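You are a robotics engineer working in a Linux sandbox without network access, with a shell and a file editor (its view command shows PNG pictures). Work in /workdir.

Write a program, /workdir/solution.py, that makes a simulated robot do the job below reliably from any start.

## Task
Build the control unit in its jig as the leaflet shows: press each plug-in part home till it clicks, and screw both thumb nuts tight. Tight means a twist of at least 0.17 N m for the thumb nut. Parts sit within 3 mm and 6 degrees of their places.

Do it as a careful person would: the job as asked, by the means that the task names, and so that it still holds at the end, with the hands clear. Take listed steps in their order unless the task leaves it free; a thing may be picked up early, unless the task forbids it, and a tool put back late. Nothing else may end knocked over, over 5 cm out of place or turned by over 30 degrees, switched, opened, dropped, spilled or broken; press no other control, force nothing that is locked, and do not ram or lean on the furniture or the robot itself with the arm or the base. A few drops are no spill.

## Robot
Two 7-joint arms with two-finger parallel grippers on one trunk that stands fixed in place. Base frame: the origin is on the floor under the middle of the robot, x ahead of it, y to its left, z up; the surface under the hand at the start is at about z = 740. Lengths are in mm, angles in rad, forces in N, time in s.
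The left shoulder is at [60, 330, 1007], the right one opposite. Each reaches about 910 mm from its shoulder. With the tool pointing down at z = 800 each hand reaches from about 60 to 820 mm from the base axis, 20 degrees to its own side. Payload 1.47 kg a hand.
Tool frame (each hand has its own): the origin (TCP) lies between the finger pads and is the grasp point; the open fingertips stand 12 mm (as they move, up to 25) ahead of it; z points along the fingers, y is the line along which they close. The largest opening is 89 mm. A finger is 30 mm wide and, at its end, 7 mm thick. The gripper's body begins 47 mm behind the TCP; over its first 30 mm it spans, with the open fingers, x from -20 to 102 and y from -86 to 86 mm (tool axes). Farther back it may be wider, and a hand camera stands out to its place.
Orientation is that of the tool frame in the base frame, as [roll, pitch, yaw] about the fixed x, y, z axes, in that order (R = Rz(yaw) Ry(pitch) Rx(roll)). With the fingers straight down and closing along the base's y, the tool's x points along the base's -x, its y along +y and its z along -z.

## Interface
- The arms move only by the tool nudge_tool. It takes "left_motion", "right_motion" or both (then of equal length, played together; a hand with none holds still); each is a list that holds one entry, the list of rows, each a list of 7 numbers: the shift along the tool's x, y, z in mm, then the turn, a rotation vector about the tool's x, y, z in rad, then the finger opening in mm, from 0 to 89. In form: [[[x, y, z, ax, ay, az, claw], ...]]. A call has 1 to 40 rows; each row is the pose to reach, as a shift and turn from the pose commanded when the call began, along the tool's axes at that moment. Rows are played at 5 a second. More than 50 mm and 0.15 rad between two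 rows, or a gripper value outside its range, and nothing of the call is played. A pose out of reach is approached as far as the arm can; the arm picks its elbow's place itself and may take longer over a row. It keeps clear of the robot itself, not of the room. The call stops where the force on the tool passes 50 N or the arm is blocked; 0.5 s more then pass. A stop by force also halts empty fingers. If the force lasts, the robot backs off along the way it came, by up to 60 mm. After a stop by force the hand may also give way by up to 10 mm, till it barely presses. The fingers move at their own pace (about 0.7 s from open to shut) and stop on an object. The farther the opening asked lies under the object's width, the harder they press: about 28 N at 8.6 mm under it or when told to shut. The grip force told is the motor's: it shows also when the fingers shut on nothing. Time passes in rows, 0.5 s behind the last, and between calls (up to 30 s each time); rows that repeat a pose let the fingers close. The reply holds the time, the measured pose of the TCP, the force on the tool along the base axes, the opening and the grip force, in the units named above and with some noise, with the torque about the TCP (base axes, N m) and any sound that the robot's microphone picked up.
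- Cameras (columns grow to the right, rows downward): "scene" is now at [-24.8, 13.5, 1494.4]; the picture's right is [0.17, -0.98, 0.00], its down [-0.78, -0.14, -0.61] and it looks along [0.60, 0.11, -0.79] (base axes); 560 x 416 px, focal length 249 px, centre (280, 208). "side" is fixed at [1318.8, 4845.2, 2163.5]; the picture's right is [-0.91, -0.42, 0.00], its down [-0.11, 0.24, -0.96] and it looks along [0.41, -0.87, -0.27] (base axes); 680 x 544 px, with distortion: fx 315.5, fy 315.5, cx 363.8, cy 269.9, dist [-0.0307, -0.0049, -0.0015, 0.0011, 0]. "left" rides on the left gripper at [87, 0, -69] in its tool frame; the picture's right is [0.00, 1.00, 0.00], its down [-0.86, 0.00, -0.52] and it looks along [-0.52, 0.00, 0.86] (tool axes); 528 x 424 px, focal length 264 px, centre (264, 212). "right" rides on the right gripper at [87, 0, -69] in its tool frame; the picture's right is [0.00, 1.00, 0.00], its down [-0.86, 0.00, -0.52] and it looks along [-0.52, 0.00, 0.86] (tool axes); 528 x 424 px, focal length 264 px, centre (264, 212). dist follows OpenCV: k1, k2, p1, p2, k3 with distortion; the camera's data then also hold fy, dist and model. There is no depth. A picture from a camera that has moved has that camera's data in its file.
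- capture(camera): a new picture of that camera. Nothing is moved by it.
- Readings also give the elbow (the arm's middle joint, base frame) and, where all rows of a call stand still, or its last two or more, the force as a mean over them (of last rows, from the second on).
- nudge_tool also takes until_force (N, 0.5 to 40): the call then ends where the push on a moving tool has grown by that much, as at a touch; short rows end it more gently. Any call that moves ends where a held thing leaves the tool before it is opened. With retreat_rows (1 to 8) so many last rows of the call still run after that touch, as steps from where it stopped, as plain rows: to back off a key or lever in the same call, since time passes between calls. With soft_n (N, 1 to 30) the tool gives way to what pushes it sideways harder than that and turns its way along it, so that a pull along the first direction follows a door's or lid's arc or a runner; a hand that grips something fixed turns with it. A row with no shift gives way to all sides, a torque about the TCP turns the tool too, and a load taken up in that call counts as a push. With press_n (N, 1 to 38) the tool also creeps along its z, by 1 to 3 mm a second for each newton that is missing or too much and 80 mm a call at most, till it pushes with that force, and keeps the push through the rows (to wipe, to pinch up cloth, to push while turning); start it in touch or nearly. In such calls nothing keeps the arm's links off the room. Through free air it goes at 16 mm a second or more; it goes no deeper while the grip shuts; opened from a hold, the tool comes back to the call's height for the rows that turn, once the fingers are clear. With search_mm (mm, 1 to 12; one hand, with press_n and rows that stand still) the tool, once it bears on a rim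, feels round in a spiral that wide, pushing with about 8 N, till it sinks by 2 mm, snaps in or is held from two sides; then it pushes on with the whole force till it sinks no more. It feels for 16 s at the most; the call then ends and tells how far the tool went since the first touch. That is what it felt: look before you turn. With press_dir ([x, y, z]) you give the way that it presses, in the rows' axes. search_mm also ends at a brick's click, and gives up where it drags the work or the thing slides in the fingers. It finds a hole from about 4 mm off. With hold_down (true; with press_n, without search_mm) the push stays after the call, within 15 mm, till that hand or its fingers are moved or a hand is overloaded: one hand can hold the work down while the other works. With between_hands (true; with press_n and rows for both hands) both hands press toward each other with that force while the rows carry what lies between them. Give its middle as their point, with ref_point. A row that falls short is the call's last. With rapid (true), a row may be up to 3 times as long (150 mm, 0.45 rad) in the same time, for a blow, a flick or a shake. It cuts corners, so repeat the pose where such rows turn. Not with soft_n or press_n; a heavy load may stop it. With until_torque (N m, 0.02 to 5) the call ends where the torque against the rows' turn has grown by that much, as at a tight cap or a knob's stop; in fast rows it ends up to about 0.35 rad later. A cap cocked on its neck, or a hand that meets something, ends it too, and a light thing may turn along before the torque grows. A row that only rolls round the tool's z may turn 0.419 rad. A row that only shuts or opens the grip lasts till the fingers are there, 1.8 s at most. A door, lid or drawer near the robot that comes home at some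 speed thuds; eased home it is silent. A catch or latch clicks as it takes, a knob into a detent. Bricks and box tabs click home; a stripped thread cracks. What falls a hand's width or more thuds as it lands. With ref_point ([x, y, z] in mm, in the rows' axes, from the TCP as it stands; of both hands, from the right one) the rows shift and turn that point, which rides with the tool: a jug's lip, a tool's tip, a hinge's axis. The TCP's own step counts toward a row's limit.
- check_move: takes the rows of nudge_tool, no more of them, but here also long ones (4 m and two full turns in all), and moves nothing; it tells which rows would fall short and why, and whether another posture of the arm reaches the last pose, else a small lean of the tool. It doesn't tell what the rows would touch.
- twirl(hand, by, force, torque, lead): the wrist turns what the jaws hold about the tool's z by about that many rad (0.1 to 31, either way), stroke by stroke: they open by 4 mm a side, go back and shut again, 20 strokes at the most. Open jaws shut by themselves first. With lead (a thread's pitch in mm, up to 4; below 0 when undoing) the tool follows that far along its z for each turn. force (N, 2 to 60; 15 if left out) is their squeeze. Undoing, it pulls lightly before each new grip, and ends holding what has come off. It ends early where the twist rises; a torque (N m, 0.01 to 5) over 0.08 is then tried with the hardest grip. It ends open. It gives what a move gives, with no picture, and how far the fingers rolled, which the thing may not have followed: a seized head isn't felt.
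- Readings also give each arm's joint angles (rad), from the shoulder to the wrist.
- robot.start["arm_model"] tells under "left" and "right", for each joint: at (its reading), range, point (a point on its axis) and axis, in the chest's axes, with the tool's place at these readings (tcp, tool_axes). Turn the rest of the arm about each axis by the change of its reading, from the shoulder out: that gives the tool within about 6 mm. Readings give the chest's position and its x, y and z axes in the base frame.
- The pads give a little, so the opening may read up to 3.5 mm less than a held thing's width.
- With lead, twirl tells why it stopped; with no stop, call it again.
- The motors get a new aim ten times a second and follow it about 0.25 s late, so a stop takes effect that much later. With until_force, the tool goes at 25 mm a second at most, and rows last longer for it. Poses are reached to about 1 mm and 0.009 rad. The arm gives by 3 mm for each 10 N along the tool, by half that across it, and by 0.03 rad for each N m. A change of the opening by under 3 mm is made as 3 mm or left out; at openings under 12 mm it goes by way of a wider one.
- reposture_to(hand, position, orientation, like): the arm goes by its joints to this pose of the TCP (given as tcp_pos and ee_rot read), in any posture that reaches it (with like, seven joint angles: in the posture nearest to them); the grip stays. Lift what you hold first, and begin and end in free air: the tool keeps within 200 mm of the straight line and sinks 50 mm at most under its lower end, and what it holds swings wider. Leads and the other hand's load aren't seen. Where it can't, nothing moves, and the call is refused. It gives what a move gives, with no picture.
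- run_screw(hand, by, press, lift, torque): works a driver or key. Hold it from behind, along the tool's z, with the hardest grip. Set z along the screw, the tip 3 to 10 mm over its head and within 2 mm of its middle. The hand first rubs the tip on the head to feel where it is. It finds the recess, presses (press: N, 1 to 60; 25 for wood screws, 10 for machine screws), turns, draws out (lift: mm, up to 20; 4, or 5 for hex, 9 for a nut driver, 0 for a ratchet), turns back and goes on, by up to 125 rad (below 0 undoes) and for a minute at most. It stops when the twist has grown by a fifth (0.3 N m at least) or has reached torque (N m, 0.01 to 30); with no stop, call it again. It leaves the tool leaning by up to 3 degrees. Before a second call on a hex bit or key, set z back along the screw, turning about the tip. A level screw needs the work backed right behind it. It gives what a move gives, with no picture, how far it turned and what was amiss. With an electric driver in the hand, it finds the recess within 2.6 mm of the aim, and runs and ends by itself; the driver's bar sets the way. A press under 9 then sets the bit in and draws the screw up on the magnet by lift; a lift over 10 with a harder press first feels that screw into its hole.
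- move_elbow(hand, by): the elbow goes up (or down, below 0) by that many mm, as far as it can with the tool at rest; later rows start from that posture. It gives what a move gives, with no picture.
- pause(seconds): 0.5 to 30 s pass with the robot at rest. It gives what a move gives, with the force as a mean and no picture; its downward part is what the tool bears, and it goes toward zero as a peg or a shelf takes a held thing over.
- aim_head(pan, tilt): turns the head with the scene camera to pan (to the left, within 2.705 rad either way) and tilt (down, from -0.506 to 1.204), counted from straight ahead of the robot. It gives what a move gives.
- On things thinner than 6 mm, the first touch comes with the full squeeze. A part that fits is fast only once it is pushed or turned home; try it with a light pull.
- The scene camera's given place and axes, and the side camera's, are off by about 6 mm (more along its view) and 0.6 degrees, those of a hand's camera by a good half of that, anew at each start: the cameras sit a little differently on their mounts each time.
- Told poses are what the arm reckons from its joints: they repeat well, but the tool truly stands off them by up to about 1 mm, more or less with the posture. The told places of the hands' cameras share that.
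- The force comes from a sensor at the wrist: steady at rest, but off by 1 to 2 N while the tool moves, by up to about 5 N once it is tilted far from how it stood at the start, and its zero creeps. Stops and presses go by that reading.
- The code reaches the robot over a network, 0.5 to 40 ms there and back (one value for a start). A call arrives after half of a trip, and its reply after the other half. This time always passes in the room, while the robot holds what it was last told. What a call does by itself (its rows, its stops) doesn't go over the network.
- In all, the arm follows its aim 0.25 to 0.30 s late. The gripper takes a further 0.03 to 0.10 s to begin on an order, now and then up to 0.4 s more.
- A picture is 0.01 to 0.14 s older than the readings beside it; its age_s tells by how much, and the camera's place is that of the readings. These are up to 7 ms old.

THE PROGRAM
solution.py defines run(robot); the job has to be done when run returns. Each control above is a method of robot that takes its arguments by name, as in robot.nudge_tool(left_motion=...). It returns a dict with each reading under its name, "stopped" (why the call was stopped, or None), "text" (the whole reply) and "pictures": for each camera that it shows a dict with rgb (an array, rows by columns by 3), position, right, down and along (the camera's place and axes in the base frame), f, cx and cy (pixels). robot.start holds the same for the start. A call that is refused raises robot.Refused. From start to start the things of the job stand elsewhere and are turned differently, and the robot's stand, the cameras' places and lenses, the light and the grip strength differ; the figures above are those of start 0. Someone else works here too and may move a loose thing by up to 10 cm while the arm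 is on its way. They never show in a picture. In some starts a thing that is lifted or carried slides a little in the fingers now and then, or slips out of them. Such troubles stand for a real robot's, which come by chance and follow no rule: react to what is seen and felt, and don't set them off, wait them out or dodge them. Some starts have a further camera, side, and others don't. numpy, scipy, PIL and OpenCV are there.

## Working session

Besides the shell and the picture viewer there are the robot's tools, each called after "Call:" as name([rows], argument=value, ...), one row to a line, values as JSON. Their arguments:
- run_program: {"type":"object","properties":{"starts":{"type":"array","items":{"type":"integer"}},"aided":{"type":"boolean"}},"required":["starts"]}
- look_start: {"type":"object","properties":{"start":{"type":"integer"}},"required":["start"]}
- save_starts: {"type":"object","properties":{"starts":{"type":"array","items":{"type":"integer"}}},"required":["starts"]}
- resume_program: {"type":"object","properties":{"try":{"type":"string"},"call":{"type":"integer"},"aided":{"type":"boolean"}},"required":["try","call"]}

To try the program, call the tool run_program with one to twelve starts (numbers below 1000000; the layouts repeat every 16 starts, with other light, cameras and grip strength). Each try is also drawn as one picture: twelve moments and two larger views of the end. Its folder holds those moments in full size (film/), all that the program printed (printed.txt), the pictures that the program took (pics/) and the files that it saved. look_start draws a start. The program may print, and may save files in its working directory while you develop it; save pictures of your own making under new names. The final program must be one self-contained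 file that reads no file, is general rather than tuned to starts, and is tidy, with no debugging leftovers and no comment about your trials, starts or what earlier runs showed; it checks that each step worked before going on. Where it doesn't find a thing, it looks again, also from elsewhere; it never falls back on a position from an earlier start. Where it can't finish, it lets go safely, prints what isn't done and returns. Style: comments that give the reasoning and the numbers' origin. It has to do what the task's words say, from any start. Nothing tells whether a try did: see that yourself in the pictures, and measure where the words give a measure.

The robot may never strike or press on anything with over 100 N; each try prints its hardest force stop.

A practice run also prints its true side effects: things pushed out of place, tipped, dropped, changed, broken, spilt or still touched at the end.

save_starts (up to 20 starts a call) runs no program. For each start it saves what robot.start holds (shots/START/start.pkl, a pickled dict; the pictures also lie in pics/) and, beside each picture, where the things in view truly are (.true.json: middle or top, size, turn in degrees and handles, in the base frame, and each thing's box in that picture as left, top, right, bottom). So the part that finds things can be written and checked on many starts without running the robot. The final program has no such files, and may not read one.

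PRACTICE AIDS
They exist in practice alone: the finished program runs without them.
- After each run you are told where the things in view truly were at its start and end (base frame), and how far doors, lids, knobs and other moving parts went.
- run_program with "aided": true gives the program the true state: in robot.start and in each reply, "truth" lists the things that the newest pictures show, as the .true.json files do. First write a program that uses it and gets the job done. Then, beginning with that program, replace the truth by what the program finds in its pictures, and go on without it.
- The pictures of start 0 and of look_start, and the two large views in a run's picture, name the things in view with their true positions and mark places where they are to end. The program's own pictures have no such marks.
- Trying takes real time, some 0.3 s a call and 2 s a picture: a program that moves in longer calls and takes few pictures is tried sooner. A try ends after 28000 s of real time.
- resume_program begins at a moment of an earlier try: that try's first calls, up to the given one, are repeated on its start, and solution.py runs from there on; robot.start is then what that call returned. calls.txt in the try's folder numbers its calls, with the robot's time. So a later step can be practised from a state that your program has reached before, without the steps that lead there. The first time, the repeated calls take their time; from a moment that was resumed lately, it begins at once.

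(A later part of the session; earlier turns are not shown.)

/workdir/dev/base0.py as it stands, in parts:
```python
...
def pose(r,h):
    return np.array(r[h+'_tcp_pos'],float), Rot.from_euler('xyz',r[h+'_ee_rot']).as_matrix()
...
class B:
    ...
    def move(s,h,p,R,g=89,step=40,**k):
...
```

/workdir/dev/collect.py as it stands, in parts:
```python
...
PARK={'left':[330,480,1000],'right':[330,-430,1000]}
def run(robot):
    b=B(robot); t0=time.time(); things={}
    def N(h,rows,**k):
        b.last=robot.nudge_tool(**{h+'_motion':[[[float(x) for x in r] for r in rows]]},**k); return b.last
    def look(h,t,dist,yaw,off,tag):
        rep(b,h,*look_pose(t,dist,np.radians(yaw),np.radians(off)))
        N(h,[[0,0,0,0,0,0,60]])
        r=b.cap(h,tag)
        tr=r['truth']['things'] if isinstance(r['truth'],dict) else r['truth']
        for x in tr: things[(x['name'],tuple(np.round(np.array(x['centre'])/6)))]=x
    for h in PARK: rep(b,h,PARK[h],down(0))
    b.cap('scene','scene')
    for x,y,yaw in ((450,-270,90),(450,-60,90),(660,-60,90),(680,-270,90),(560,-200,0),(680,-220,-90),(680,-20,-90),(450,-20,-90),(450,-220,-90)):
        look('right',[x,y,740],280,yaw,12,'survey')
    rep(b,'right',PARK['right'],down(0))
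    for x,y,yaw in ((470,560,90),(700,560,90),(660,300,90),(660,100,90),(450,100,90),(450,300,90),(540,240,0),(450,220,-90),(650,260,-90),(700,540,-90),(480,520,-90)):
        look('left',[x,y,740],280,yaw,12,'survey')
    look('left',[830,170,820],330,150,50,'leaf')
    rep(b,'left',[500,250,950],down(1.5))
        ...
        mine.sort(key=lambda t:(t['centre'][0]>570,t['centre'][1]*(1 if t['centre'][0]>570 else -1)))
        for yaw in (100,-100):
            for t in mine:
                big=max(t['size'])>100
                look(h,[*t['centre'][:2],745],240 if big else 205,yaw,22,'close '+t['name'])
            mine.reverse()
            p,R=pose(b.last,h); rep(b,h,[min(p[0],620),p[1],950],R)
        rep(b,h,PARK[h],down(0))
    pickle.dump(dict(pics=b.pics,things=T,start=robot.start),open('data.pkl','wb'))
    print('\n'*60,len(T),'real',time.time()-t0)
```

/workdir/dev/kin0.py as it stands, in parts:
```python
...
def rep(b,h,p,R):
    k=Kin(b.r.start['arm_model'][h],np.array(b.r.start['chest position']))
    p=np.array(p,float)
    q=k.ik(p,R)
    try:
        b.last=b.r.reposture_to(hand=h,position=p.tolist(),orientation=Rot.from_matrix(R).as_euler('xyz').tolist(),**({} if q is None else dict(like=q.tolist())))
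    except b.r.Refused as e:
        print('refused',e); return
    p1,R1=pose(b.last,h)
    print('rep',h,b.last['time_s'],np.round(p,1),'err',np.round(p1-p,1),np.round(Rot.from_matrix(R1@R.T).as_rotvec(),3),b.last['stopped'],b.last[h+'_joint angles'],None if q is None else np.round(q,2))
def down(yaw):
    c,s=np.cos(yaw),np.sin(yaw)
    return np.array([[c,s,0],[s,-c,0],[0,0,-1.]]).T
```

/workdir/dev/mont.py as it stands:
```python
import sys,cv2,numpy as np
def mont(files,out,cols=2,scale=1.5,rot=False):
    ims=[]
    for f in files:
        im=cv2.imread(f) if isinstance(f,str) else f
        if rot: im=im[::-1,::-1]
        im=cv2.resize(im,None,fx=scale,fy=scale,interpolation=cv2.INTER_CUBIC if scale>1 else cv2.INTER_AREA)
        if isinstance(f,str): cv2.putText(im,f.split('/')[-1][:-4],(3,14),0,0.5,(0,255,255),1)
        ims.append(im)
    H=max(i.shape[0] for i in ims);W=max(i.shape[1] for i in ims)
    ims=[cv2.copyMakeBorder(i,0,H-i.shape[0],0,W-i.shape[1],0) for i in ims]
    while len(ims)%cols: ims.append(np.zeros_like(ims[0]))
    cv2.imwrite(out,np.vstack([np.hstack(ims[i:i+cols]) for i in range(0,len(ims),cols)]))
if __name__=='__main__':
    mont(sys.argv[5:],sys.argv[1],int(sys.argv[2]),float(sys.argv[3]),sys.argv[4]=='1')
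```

```bash
cd /workdir
cat > dev/ba.py <<'E'
import numpy as np, cv2, pickle, sys
from scipy.spatial.transform import Rotation as Rot
from scipy.optimize import least_squares
from scipy.sparse import lil_matrix
from scipy.sparse.csgraph import connected_components
import scipy.sparse as sp, scipy.sparse.linalg as spl
def camR(p): return Rot.from_matrix(np.array([p['right'],p['down'],p['along']]).T).as_matrix()
def tracks(pics):
    sift=cv2.SIFT_create(contrastThreshold=0.02,enable_precise_upscale=True); F=[]
    for e in pics:
        p=e['pic']; g=cv2.cvtColor(p['rgb'],cv2.COLOR_RGB2GRAY); m=np.zeros(g.shape,np.uint8); m[4:250,4:-4]=1
        k,d=sift.detectAndCompute(g,m); uv=np.array([x.pt for x in k]); sz=np.array([x.size for x in k])
        r=np.c_[(uv+.5-[p['cx'],p['cy']])/p['f'],np.ones(len(uv))]; w=r@camR(p).T
        X=p['position']+w*((745-p['position'][2])/w[:,2:])
        ok=(w[:,2]<-.3)&(X[:,0]>370)&(X[:,0]<850)&(X[:,1]>-370)&(X[:,1]<750)&(sz<7)
        F.append((r[ok],d[ok],X[ok],w[ok]/np.linalg.norm(w[ok],axis=1)[:,None]))
    off=np.cumsum([0]+[len(f[0]) for f in F]); E=[]
    for i in range(len(F)):
        for j in range(i):
            a,b=F[i],F[j]
            near=np.linalg.norm(a[2][:,None]-b[2][None],axis=2)<40
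            if near.sum()<10: continue
            D=np.sqrt(np.maximum((a[1]**2).sum(1)[:,None]+(b[1]**2).sum(1)-2*a[1]@b[1].T,0)); D[~near]=1e3
            m=D.argmin(1); s=np.sort(D,1); ia=np.where((s[:,0]<.65*s[:,1])&(s[:,0]<220)&(D.argmin(0)[m]==np.arange(len(m))))[0]
            n=np.cross(a[3][ia],b[3][m[ia]]); n/=np.linalg.norm(n,axis=1)[:,None]
            ia=ia[abs(n@(pics[i]['pic']['position']-pics[j]['pic']['position']))<16]
            E+=[(off[i]+x,off[j]+m[x]) for x in ia]
    E=np.array(E); n,lab=connected_components(sp.coo_matrix((np.ones(len(E)),E.T),(off[-1],)*2),directed=False)
    img=np.repeat(np.arange(len(F)),np.diff(off)); xy=np.vstack([f[0] for f in F])[:,:2]
    ok=np.bincount(lab)[lab]>=3
    _,pt=np.unique(lab[ok],return_inverse=True)
    X=np.zeros((pt.max()+1,3)); X[pt]=np.vstack([f[2] for f in F])[ok]
    return img[ok],pt,xy[ok],X
def sk(v):
    z=np.zeros(len(v)); return np.stack([np.c_[z,-v[:,2],v[:,1]],np.c_[v[:,2],z,-v[:,0]],np.c_[-v[:,1],v[:,0],z]],1)
def ba(pics,T=None,sig=(.3,.001),intr=False,verbose=True):
    img,pt,xy,X=T or tracks(pics); X=X.copy(); X0=X.copy()
    N=len(pics); cam=np.array([e['cam']=='right' for e in pics]).astype(int)
    P=np.array([e['pic']['position'] for e in pics]); R=np.array([camR(e['pic']) for e in pics]); f=pics[0]['pic']['f']
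    d=np.zeros((2,8)); e=np.zeros((N,6)); M=len(img)
    for it in range(22):
        t=d[cam,:6]+e; Rc=R@Rot.from_rotvec(t[:,3:]).as_matrix(); Pc=P+np.einsum('nij,nj->ni',R,t[:,:3])
        c=np.einsum('nji,nj->ni',Rc[img],X[pt]-Pc[img]); u=c[:,:2]/c[:,2:]; r2=(u**2).sum(1)[:,None]
        res=(u*(1+d[cam[img],6:7]+d[cam[img],7:8]*r2)-xy)*f; rn=np.linalg.norm(res,axis=1)
        s=max(.4,12*.6**it); w=1/np.sqrt(1+(rn/s)**2)/.35
        if it>14: w*=rn<1.5
        A=np.zeros((M,2,3)); A[:,0,0]=A[:,1,1]=1; A[:,:,2]=-u; A*=(f/c[:,2]*w)[:,None,None]
        Jc=np.concatenate([-A,A@sk(c)],2); Ji=np.stack([u,u*r2],2)*(f*w)[:,None,None]; Jx=A@Rc[img].transpose(0,2,1)
        V=np.concatenate([Jc,Ji,Jc,Jx],2); C=np.c_[cam[img][:,None]*8+np.arange(8),16+img[:,None]*6+np.arange(6),16+6*N+pt[:,None]*3+np.arange(3)]
        J=sp.csr_matrix((V.ravel(),(np.repeat(np.arange(2*M),17),np.repeat(C,2,0).ravel())),(2*M,16+6*N+X.size))
        pr=np.r_[np.tile([.1]*3+[50]*3+[1 if intr else 1e6]*2,2),np.tile([1/sig[0]]*3+[1/sig[1]]*3,N)*(10 if it<6 else 1),np.full(X.size,.003)]**2
        x=np.r_[d.ravel(),e.ravel(),(X-X0).ravel()]
        H=(J.T@J+sp.diags(pr+np.r_[np.zeros(16+6*N),np.full(X.size,.002)])).tocsc()
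        dx=-spl.spsolve(H,J.T@(res*w[:,None]).ravel()+pr*x)
        d+=dx[:16].reshape(2,8); e+=dx[16:16+6*N].reshape(N,6); X+=np.clip(dx[16+6*N:].reshape(-1,3),-20,20)
    good=np.bincount(pt,rn<1)>=3
    if verbose:
        np.set_printoptions(suppress=True,precision=2,linewidth=150)
        h=np.histogram(X[good,2],np.arange(730,760,1))[0]
        print(' obs',M,'med',np.median(rn).round(2),'pose dev',e[:,:3].std(0),e[:,3:].std(0)*1e3,'z hist',h)
        for k in range(2): print('  cam',k,d[k,:3],d[k,3:6]*1e3,d[k,6:]*1e3)
    return d,Pc,Rc,X[good]
if __name__=='__main__':
    for f in sys.argv[1:]:
        D=pickle.load(open(f,'rb')); pics=[e for e in D['pics'] if e['cam']!='scene']; print(f,{e['pic']['f'] for e in pics})
        T=tracks(pics); ba(pics,T,intr=True); d,Pc,Rc,X=ba(pics,T)
        pickle.dump((d,Pc,Rc),open(f.replace('data.pkl','ba.pkl'),'wb'))
        ba([e for e in pics if e['tag']=='survey'])
E
time python3 dev/ba.py runs/004_start1[678]/data.pkl
```

```text
runs/004_start16/data.pkl {264.5}
 obs 1822 med 0.24 pose dev [0.22 0.14 0.13] [0.35 0.56 0.37] z hist [ 0  0  0  0  0  0  0  1  0  6 27  2  6  4  3  5 25 10  6 19  9  3  9  7  4  6 18 10  5]
  cam 0 [-2.16  2.01  0.35] [-2.06  2.39  1.94] [-1.71  0.69]
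  cam 1 [-0.74  2.05  0.86] [ 2.01 -2.56  5.9 ] [-1.55 -0.36]
 obs 1822 med 0.25 pose dev [0.22 0.14 0.13] [0.35 0.57 0.37] z hist [ 0  0  0  0  0  0  0  1  0 10 23  3  6  3  4  4 31  6  7 20  6  2  9  9  4  7 18  9  3]
  cam 0 [-2.19  1.87  0.19] [-2.35  2.51  1.96] [-0.  0.]
  cam 1 [-0.73  1.97  0.63] [ 1.93 -2.58  5.93] [-0. -0.]
 obs 198 med 0.17 pose dev [0.13 0.13 0.09] [0.41 0.44 0.29] z hist [0 0 0 0 0 0 0 0 0 5 1 0 0 0 1 3 2 2 3 2 0 0 1 1 1 4 3 0 0]
  cam 0 [-2.85  0.92  1.25] [-3.88  3.72  2.86] [-0.  0.]
  cam 1 [-0.72  1.21  1.07] [ 0.21 -2.81  6.85] [0. 0.]
runs/004_start17/data.pkl {264.5}
 obs 2934 med 0.28 pose dev [0.14 0.17 0.11] [0.42 0.35 0.31] z hist [ 0  2  1  2  3  0  1  4  2 13 11  5  7 11  4 13 74 13 38 10  6 23 19 21 19  8 14  9  3]
  cam 0 [ 1.87 -1.19  8.24] [0.41 1.57 2.43] [-1.6   1.53]
  cam 1 [-2.99 -2.81  3.48] [-2.02  0.49  0.49] [-0.51  0.45]
 obs 2934 med 0.28 pose dev [0.14 0.17 0.11] [0.42 0.34 0.3 ] z hist [ 0  2  1  2  3  0  1  4  3 14  9  7  6 11  5 22 65 14 39  8 11 21 20 21 16  6 15  9  4]
  cam 0 [ 1.84 -1.38  8.23] [0.01 1.69 2.59] [-0.  0.]
  cam 1 [-3.   -2.97  3.59] [-2.33  0.5   0.48] [-0.  0.]
 obs 230 med 0.17 pose dev [0.08 0.09 0.05] [0.24 0.27 0.25] z hist [0 0 0 0 0 0 0 0 0 0 1 0 1 0 1 1 0 0 0 1 2 9 2 1 2 1 0 4 6]
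  cam 0 [ 1.41 -1.68  4.3 ] [-5.94  2.71  4.34] [0. 0.]
  cam 1 [-2.94 -0.8  -1.62] [-0.12  0.41 -0.14] [-0.  0.]
runs/004_start18/data.pkl {264.5}
 obs 2213 med 0.29 pose dev [0.16 0.21 0.17] [0.59 0.47 0.37] z hist [ 0  0  0  0  0  1  2  0  3  1 12  8 16  3  1  2  3 32 18  7  0  1  9 23 17 15 11 20 13]
  cam 0 [ 3.34  0.66 -4.78] [1.16 3.21 2.95] [-2.19 -0.61]
  cam 1 [-1.61  3.37  0.02] [ 6.51 -1.95 -2.12] [-3.06 -0.25]
 obs 2213 med 0.29 pose dev [0.17 0.21 0.16] [0.6  0.49 0.38] z hist [ 0  0  0  0  0  1  2  0  3  2 15  7 13  3  1  2  4 32 21  3  0  3 14 17 18 15 12 19 12]
  cam 0 [ 3.34  0.53 -5.13] [1.05 3.17 3.02] [-0. -0.]
  cam 1 [-1.59  3.19 -0.47] [ 6.14 -2.02 -2.09] [-0. -0.]
 obs 171 med 0.15 pose dev [0.07 0.07 0.06] [0.25 0.23 0.21] z hist [0 0 0 0 0 2 4 3 0 0 0 0 1 1 2 0 0 1 0 1 4 1 0 0 3 0 0 0 0]
  cam 0 [ 3.06 -1.4  -0.82] [-0.36  3.46  4.26] [-0.  0.]
  cam 1 [-1.29  1.11  2.39] [ 3.56 -2.29 -6.06] [-0.  0.]
real	0m25.113s
user	0m33.744s
sys	0m0.953s
```

```bash
cd /workdir
python3 -c "
import cv2,numpy as np
a=cv2.imread('runs/002_start0/pics/028_left.png')[255:424,300:528]
b=cv2.imread('runs/003_start0/pics/085_left.png')[150:319,150:378]
c=cv2.imread('runs/003_start0/pics/088_left.png')[180:349,190:418]
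d=cv2.imread('runs/003_start0/pics/081_left.png')[95:264,240:468]
m=np.vstack([np.hstack([a,b]),np.hstack([c,d])])
m=(255*(m/255.)**.5).astype(np.uint8)
cv2.imwrite('v/a.png',cv2.resize(m,None,fx=3.3,fy=3.3,interpolation=cv2.INTER_CUBIC))
"
```

```text
(no output)
```

View /workdir/v/a.png

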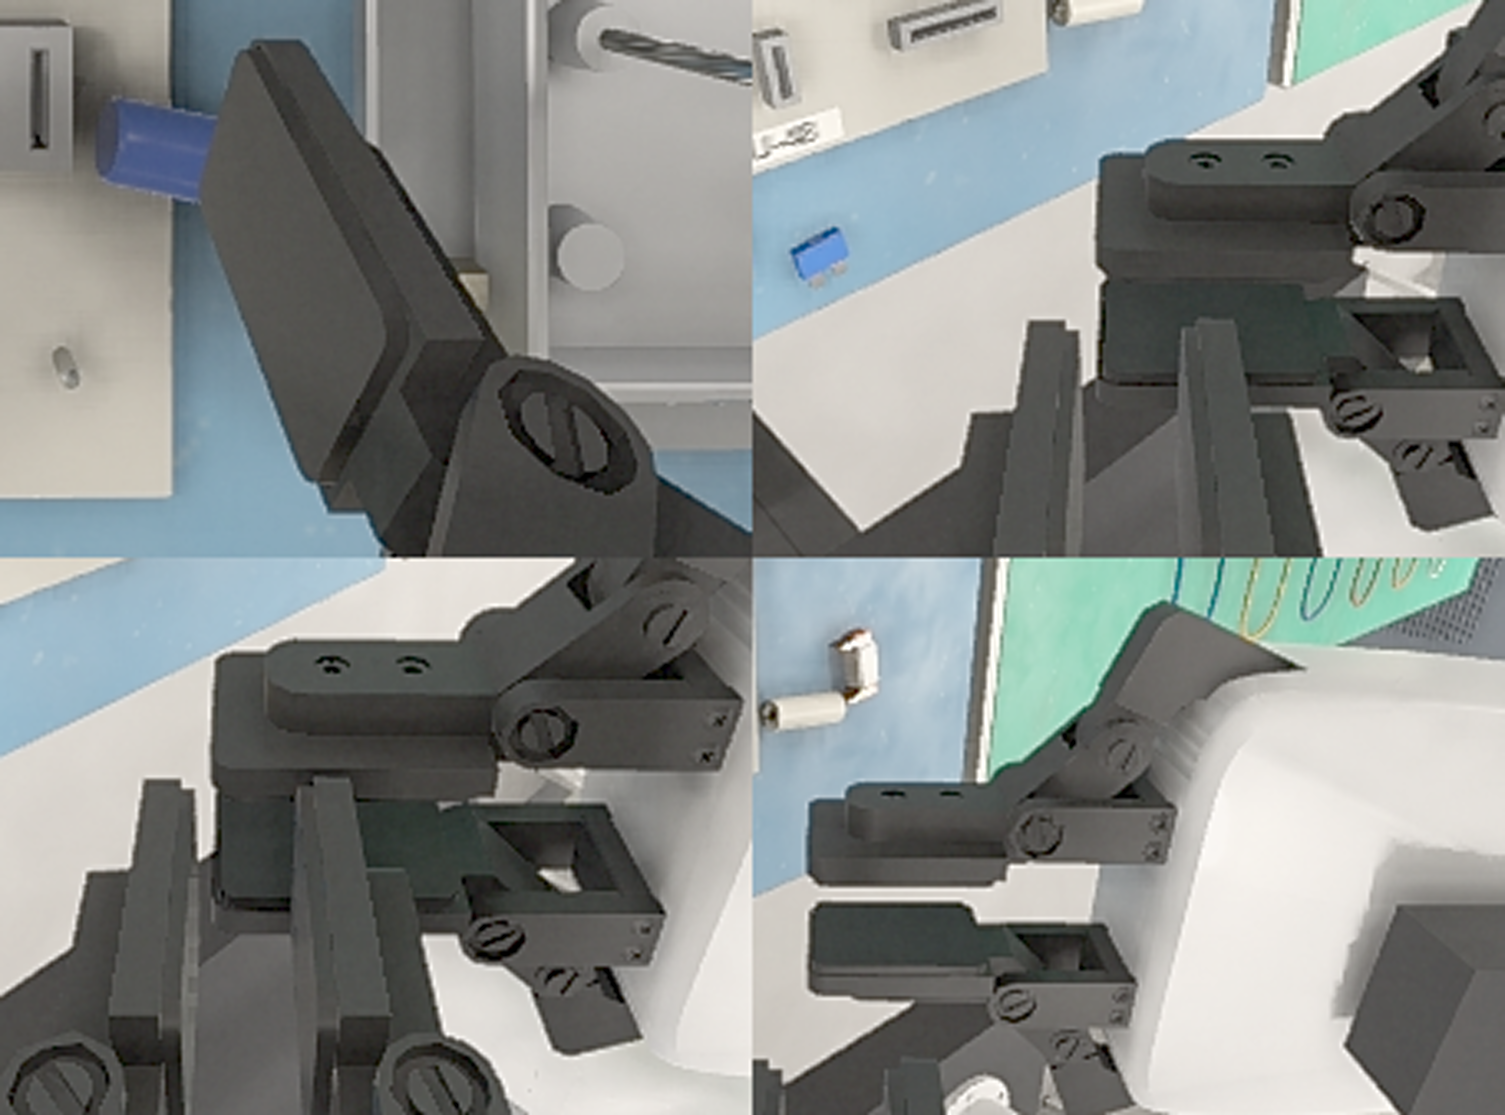

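```bash
cd /workdir; python3 - <<'E'
s=open('dev/collect.py').read()
head=s[:s.index("    for h in PARK: rep")]
open('dev/collect_head.py','w').write("import sys\n"+head.replace("b=B(robot);","sys.stdout=open('log.txt','w',buffering=1); b=B(robot);").replace("def look(h,t,dist,yaw,off,tag)","def look(h,t,dist,yaw,off,tag,g=60)").replace("0,0,0,60]","0,0,0,g]"))
E
cat dev/base0.py dev/kin0.py dev/collect_head.py > solution.py; cat >> solution.py <<'E'
    def up(h):
        p,R=pose(b.last,h); b.move(h,[p[0],p[1],max(p[2],890)],R,60)
    for h in PARK: rep(b,h,PARK[h],down(0))
    for g in (89,60,30,12): look('right',[520,-60,746],200,90,22,'finger',g)
    for yaw,off in ((100,15),(10,35),(-100,38)):
        for n,t in (('relay',[676,-38,759]),('orelay',[703,-208,754]),('link',[462,-178,746]),('fuse',[515,15,748]),('module',[396,10,744]),('nut',[400,150,747])):
            if yaw==10 and 'relay' in n: continue
            look('right',t,150 if off<20 else 185,yaw,off,n); up('right')
    rep(b,'right',PARK['right'],down(0))
    for g in (89,60,30,12): look('left',[520,60,746],200,90,22,'finger',g)
    for yaw,off in ((100,15),(0,40),(-100,38),(150,40)):
        for n,t,d in (('board',[527,569,750],175),('jig',[545,285,760],225),('cover',[700,600,790],200)):
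            look('left',t,d if off<20 else d*1.15,yaw,off,n); up('left')
    for n,t in (('cap',[711,36,749]),('copper',[724,120,744]),('link2',[711,235,746])):
        look('left',t,175,140,25,n); up('left')
    rep(b,'left',[540,285,900],down(1.57))
    for ax in range(3):
        for d in [.15]*14+[-.15]*14:
            row=[0]*6+[60]; row[ax]=d
            r=N('left',[row]); print('step',ax,d,r['left_tcp_pos'],r['left_ee_rot'],r['left_joint angles'])
    pickle.dump(dict(pics=b.pics,things=list(things.values()),start=robot.start),open('data.pkl','wb'))
E
```

```text
(no output)
```

Call:
run_program(starts=[0], aided=true)

```text
start 0: the program ran to its end; ended at 215 s after 236 calls; force stops 0; side effects: none; picture: runs/005_start0/film.png
truly, at the start (base frame, mm): copper block middle [724.0, 120.0, 744.0], turned -114.0 degrees; power board middle [527.0, 569.0, 752.0], turned -99.0 degrees; unit cover middle [746.0, 616.0, 769.0], turned -73.0 degrees; white spacer middle [453.0, -157.0, 746.0], turned 174.0 degrees; white spacer middle [738.0, 170.0, 761.0], turned 84.0 degrees; black relay middle [412.0, 326.0, 754.0], turned 117.0 degrees; orange relay middle [703.0, -208.0, 754.0], turned 108.0 degrees; black relay middle [676.0, -38.0, 759.0], turned 0.0 degrees; black relay middle [569.0, -142.0, 758.0], turned -84.0 degrees; yellow fuse middle [442.0, 111.0, 748.0], turned -170.0 degrees; red fuse middle [515.0, 15.0, 748.0], turned -168.0 degrees; green fuse middle [668.0, 286.0, 746.0], turned 0.0 degrees; blue fuse middle [386.0, -20.0, 742.0], turned -173.0 degrees; bus link middle [468.0, -191.0, 746.0], turned 100.0 degrees; bus link middle [711.0, 235.0, 746.0], turned -138.0 degrees; logic module middle [402.0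, 28.0, 744.0], turned 112.0 degrees
truly, at the end (base frame, mm): copper block middle [724.0, 120.0, 744.0], turned -114.0 degrees; power board middle [527.0, 569.0, 752.0], turned -99.0 degrees; unit cover middle [746.0, 616.0, 769.0], turned -73.0 degrees; white spacer middle [453.0, -157.0, 746.0], turned 174.0 degrees; white spacer middle [738.0, 170.0, 761.0], turned 84.0 degrees; black relay middle [412.0, 326.0, 754.0], turned 117.0 degrees; orange relay middle [703.0, -208.0, 754.0], turned 108.0 degrees; black relay middle [676.0, -38.0, 759.0], turned 0.0 degrees; black relay middle [569.0, -142.0, 758.0], turned -84.0 degrees; green fuse middle [668.0, 286.0, 746.0], turned 0.0 degrees; bus link middle [468.0, -191.0, 746.0], turned 100.0 degrees; bus link middle [711.0, 235.0, 746.0], turned -138.0 degrees; logic module middle [402.0, 28.0, 744.0], turned 112.0 degrees; blue capacitor middle [590.0, 129.0, 755.0], turned -12.0 degrees; thumb nut middle [377.0, 124.0, 747.0], turned 126.0 degrees; blue capacitor middle [711.0, 36.0, 749.0], turned -2.0 degrees
```

```bash
cd /workdir; D=$(ls -d runs/* | tail -1); grep -c refused $D/log.txt; python3 - <<E
import re,numpy as np
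np.set_printoptions(linewidth=220,suppress=True)
L=[l for l in open('$D/log.txt') if l.startswith('step')]
A=np.array([[float(x) for x in re.findall(r'-?[\d.]+',l)] for l in L])
for ax in range(3):
    B=A[A[:,0]==ax]
    print(ax); print(np.round((B[:,2:5]-[540,285,900])*10).astype(int).T); print(np.round((B[:,8:]-A[0,8:])*1000).astype(int).T[[0,1,2,3,5]])
E
python3 dev/ba.py $D/data.pkl 2>&1 | head -7
```

```text
1
0
[[ 0  0  0  0  0 11 10 10 10 10  8  8  8  8  8  8  8  8  8  8 -2 -3 -3 -3 -3 -2 -1 -1]
 [ 1  1  1  1  1  3  2  2  2  2 15 13 13 13 13 13 13 13 13 13  7  7  7  7  7 -3 -3 -3]
 [ 1  2  2  2  2  2  3  3  3  3  2  3  2  2  2  2  2  2  2  2  3  2  2  2  2  1  0  1]]
[[ 0  0  0  0  0 -2 -2 -2 -2 -2 -2 -2 -2 -2 -2 -2 -2 -2 -2 -2 -2 -2 -2 -2 -2  0  0  0]
 [ 0 -2  0  0 -2  1  1  1  1  1  1  1  1  1  1  1  1  1  1  1 -2 -2 -2 -2 -2 -2  0 -2]
 [ 0  0  0  0  0  0  0  0  0  0  0  0  0  0  0  0  0  0  0  0  0  0  0  0  0  0  0  0]
 [ 0  0  0  0  0 -4 -4 -4 -4 -4 -2 -2 -2 -2 -2 -2 -2 -2 -2 -2  1  1  1  1  1  1  1  1]
 [ 0  0  0  0  0  2  0  0  0  0  0  0  0  0  0  0  0  0  0  0  0  0  0  0  0  0  0  0]]
1
[[-1 -1 -1 -1 -1  9 10  9  9  9  9 10  9 10  9  9  9  9 10  9  9  9  9 10  0  0  0  0]
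 [-3 -3 -3 -3 -3  1  0  0  0  0  0  0  0  0  0  0  0  0  0  0  0  0  0  0 -3 -2 -3 -2]
 [ 1  1  1  1  1  1  2  2  1  2  2  2  2  2  2  2  2  2  2  2  2  2  2  2  2  1  1  1]]
[[ 0  0  0  0  0  0  0  0  0  0  0  0  0  0  0  0  0  0  0  0  0  0  0  0  0  0  0  0]
 [-2 -2 -2 -2 -2  1  1  1  1  1  1  1  1  1  1  1  1  1  1  1  1  1  1  1 -2 -2 -2 -2]
 [ 0  0  0  0  0  0  0  0  0  0  0  0  0  0  0  0  0  0  0  0  0  0  0  0  0  0  0  0]
 [ 1  1  1  1  1 -4 -4 -4 -4 -4 -4 -4 -4 -4 -4 -4 -4 -4 -4 -4 -4 -4 -4 -4  1  1  1  1]
 [ 0  0  0  0  0  0  0  0  0  0  0  0  0  0  0  0  0  0  0  0  0  0  0  0  0  0  0  0]]
2
[[ 0  1  0  0 -1 -2 -2 -2 -2 -2 -2 -2 -2 -2 -2 -2 -2 -2 -2 -2 -2 -2 -2 -2 -2  0  0  0]
 [-2 -3 -3 -2 -2 -1 -2 -2 -2 -2 -2 -2 -2 -2 -2 -2 -2 -2 -2 -2 -1 -2 -2 -2 -2 -1 -1 -1]
 [ 1  1  1  2 -9 -9 -8 -9 -9 -9 -9 -8 -8 -8 -8 -8 -8 -8 -8 -8 -8 -8 -8 -8 -8  4  2  2]]
[[ 0  0  0  0  0  0  0  0  0  0  0  0  0  0  0  0  0  0  0  0  0  0  0  0  0  0  0  0]
 [-2 -2 -2 -2  0  0  0  0  0  0  0  0  0  0  0  0  0  0  0  0  0  0  0  0  0 -2 -2 -2]
 [ 0  0  0  0  0  0  0  0  0  0  0  0  0  0  0  0  0  0  0  0  0  0  0  0  0  0  0  0]
 [ 1  1  1  1  1  1  1  1  1  1  1  1  1  1  1  1  1  1  1  1  1  1  1  1  1  1  1  1]
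 [ 0  0  0  0 -3 -3 -3 -3 -3 -3 -3 -3 -3 -3 -3 -3 -3 -3 -3 -3 -3 -3 -3 -3 -3  0  0  0]]
runs/005_start0/data.pkl {264.5}
 obs 1326 med 0.11 pose dev [0.09 0.07 0.07] [0.16 0.27 0.16] z hist [ 0  2  1  2  1  2  3  5  1  6  5 12  7 20 51 17  8 26  5  2  4  7  3  6  8  1  5  1  0]
  cam 0 [-1.44 -2.81  6.84] [ 5.62 15.44 -2.73] [-28.86 -25.02]
  cam 1 [ 0.13 -3.43 -0.54] [ 2.66  1.49 -2.03] [-2.32  0.48]
 obs 1326 med 0.12 pose dev [0.13 0.1  0.09] [0.27 0.36 0.18] z hist [ 1  1  1  2  1  1  2  3  5  2  9 10 12  6 20 57 13  5 21  6  6  1  3  2  5  9  2  4  2]
  cam 0 [ 0.84 -0.09 -1.49] [16.74  4.34 -5.38] [-0. -0.]
  cam 1 [ 0.23 -2.39 -1.97] [ 4.14  0.8  -1.66] [-0.  0.]
```

```bash
cd /workdir
cat > dev/t1.py <<'E'
import pickle,cv2,numpy as np,sys
sys.path.insert(0,'dev')
from mont import mont
D=pickle.load(open('runs/005_start0/data.pkl','rb'))
ims=[]
for tag in ('relay','orelay','link','fuse','module','nut','cap','copper','link2'):
    for e in D['pics']:
        if e['tag']==tag:
            r={'fuse':35,'nut':75,'link':70,'module':75}.get(tag,50)
            ims.append(cv2.resize(e['pic']['rgb'][170-r:170+r,264-r:264+r,::-1],(260,260),interpolation=cv2.INTER_CUBIC))
mont(ims,'v/a.png',6,1.0,True)
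E
python3 dev/t1.py
```

```text
(no output)
```

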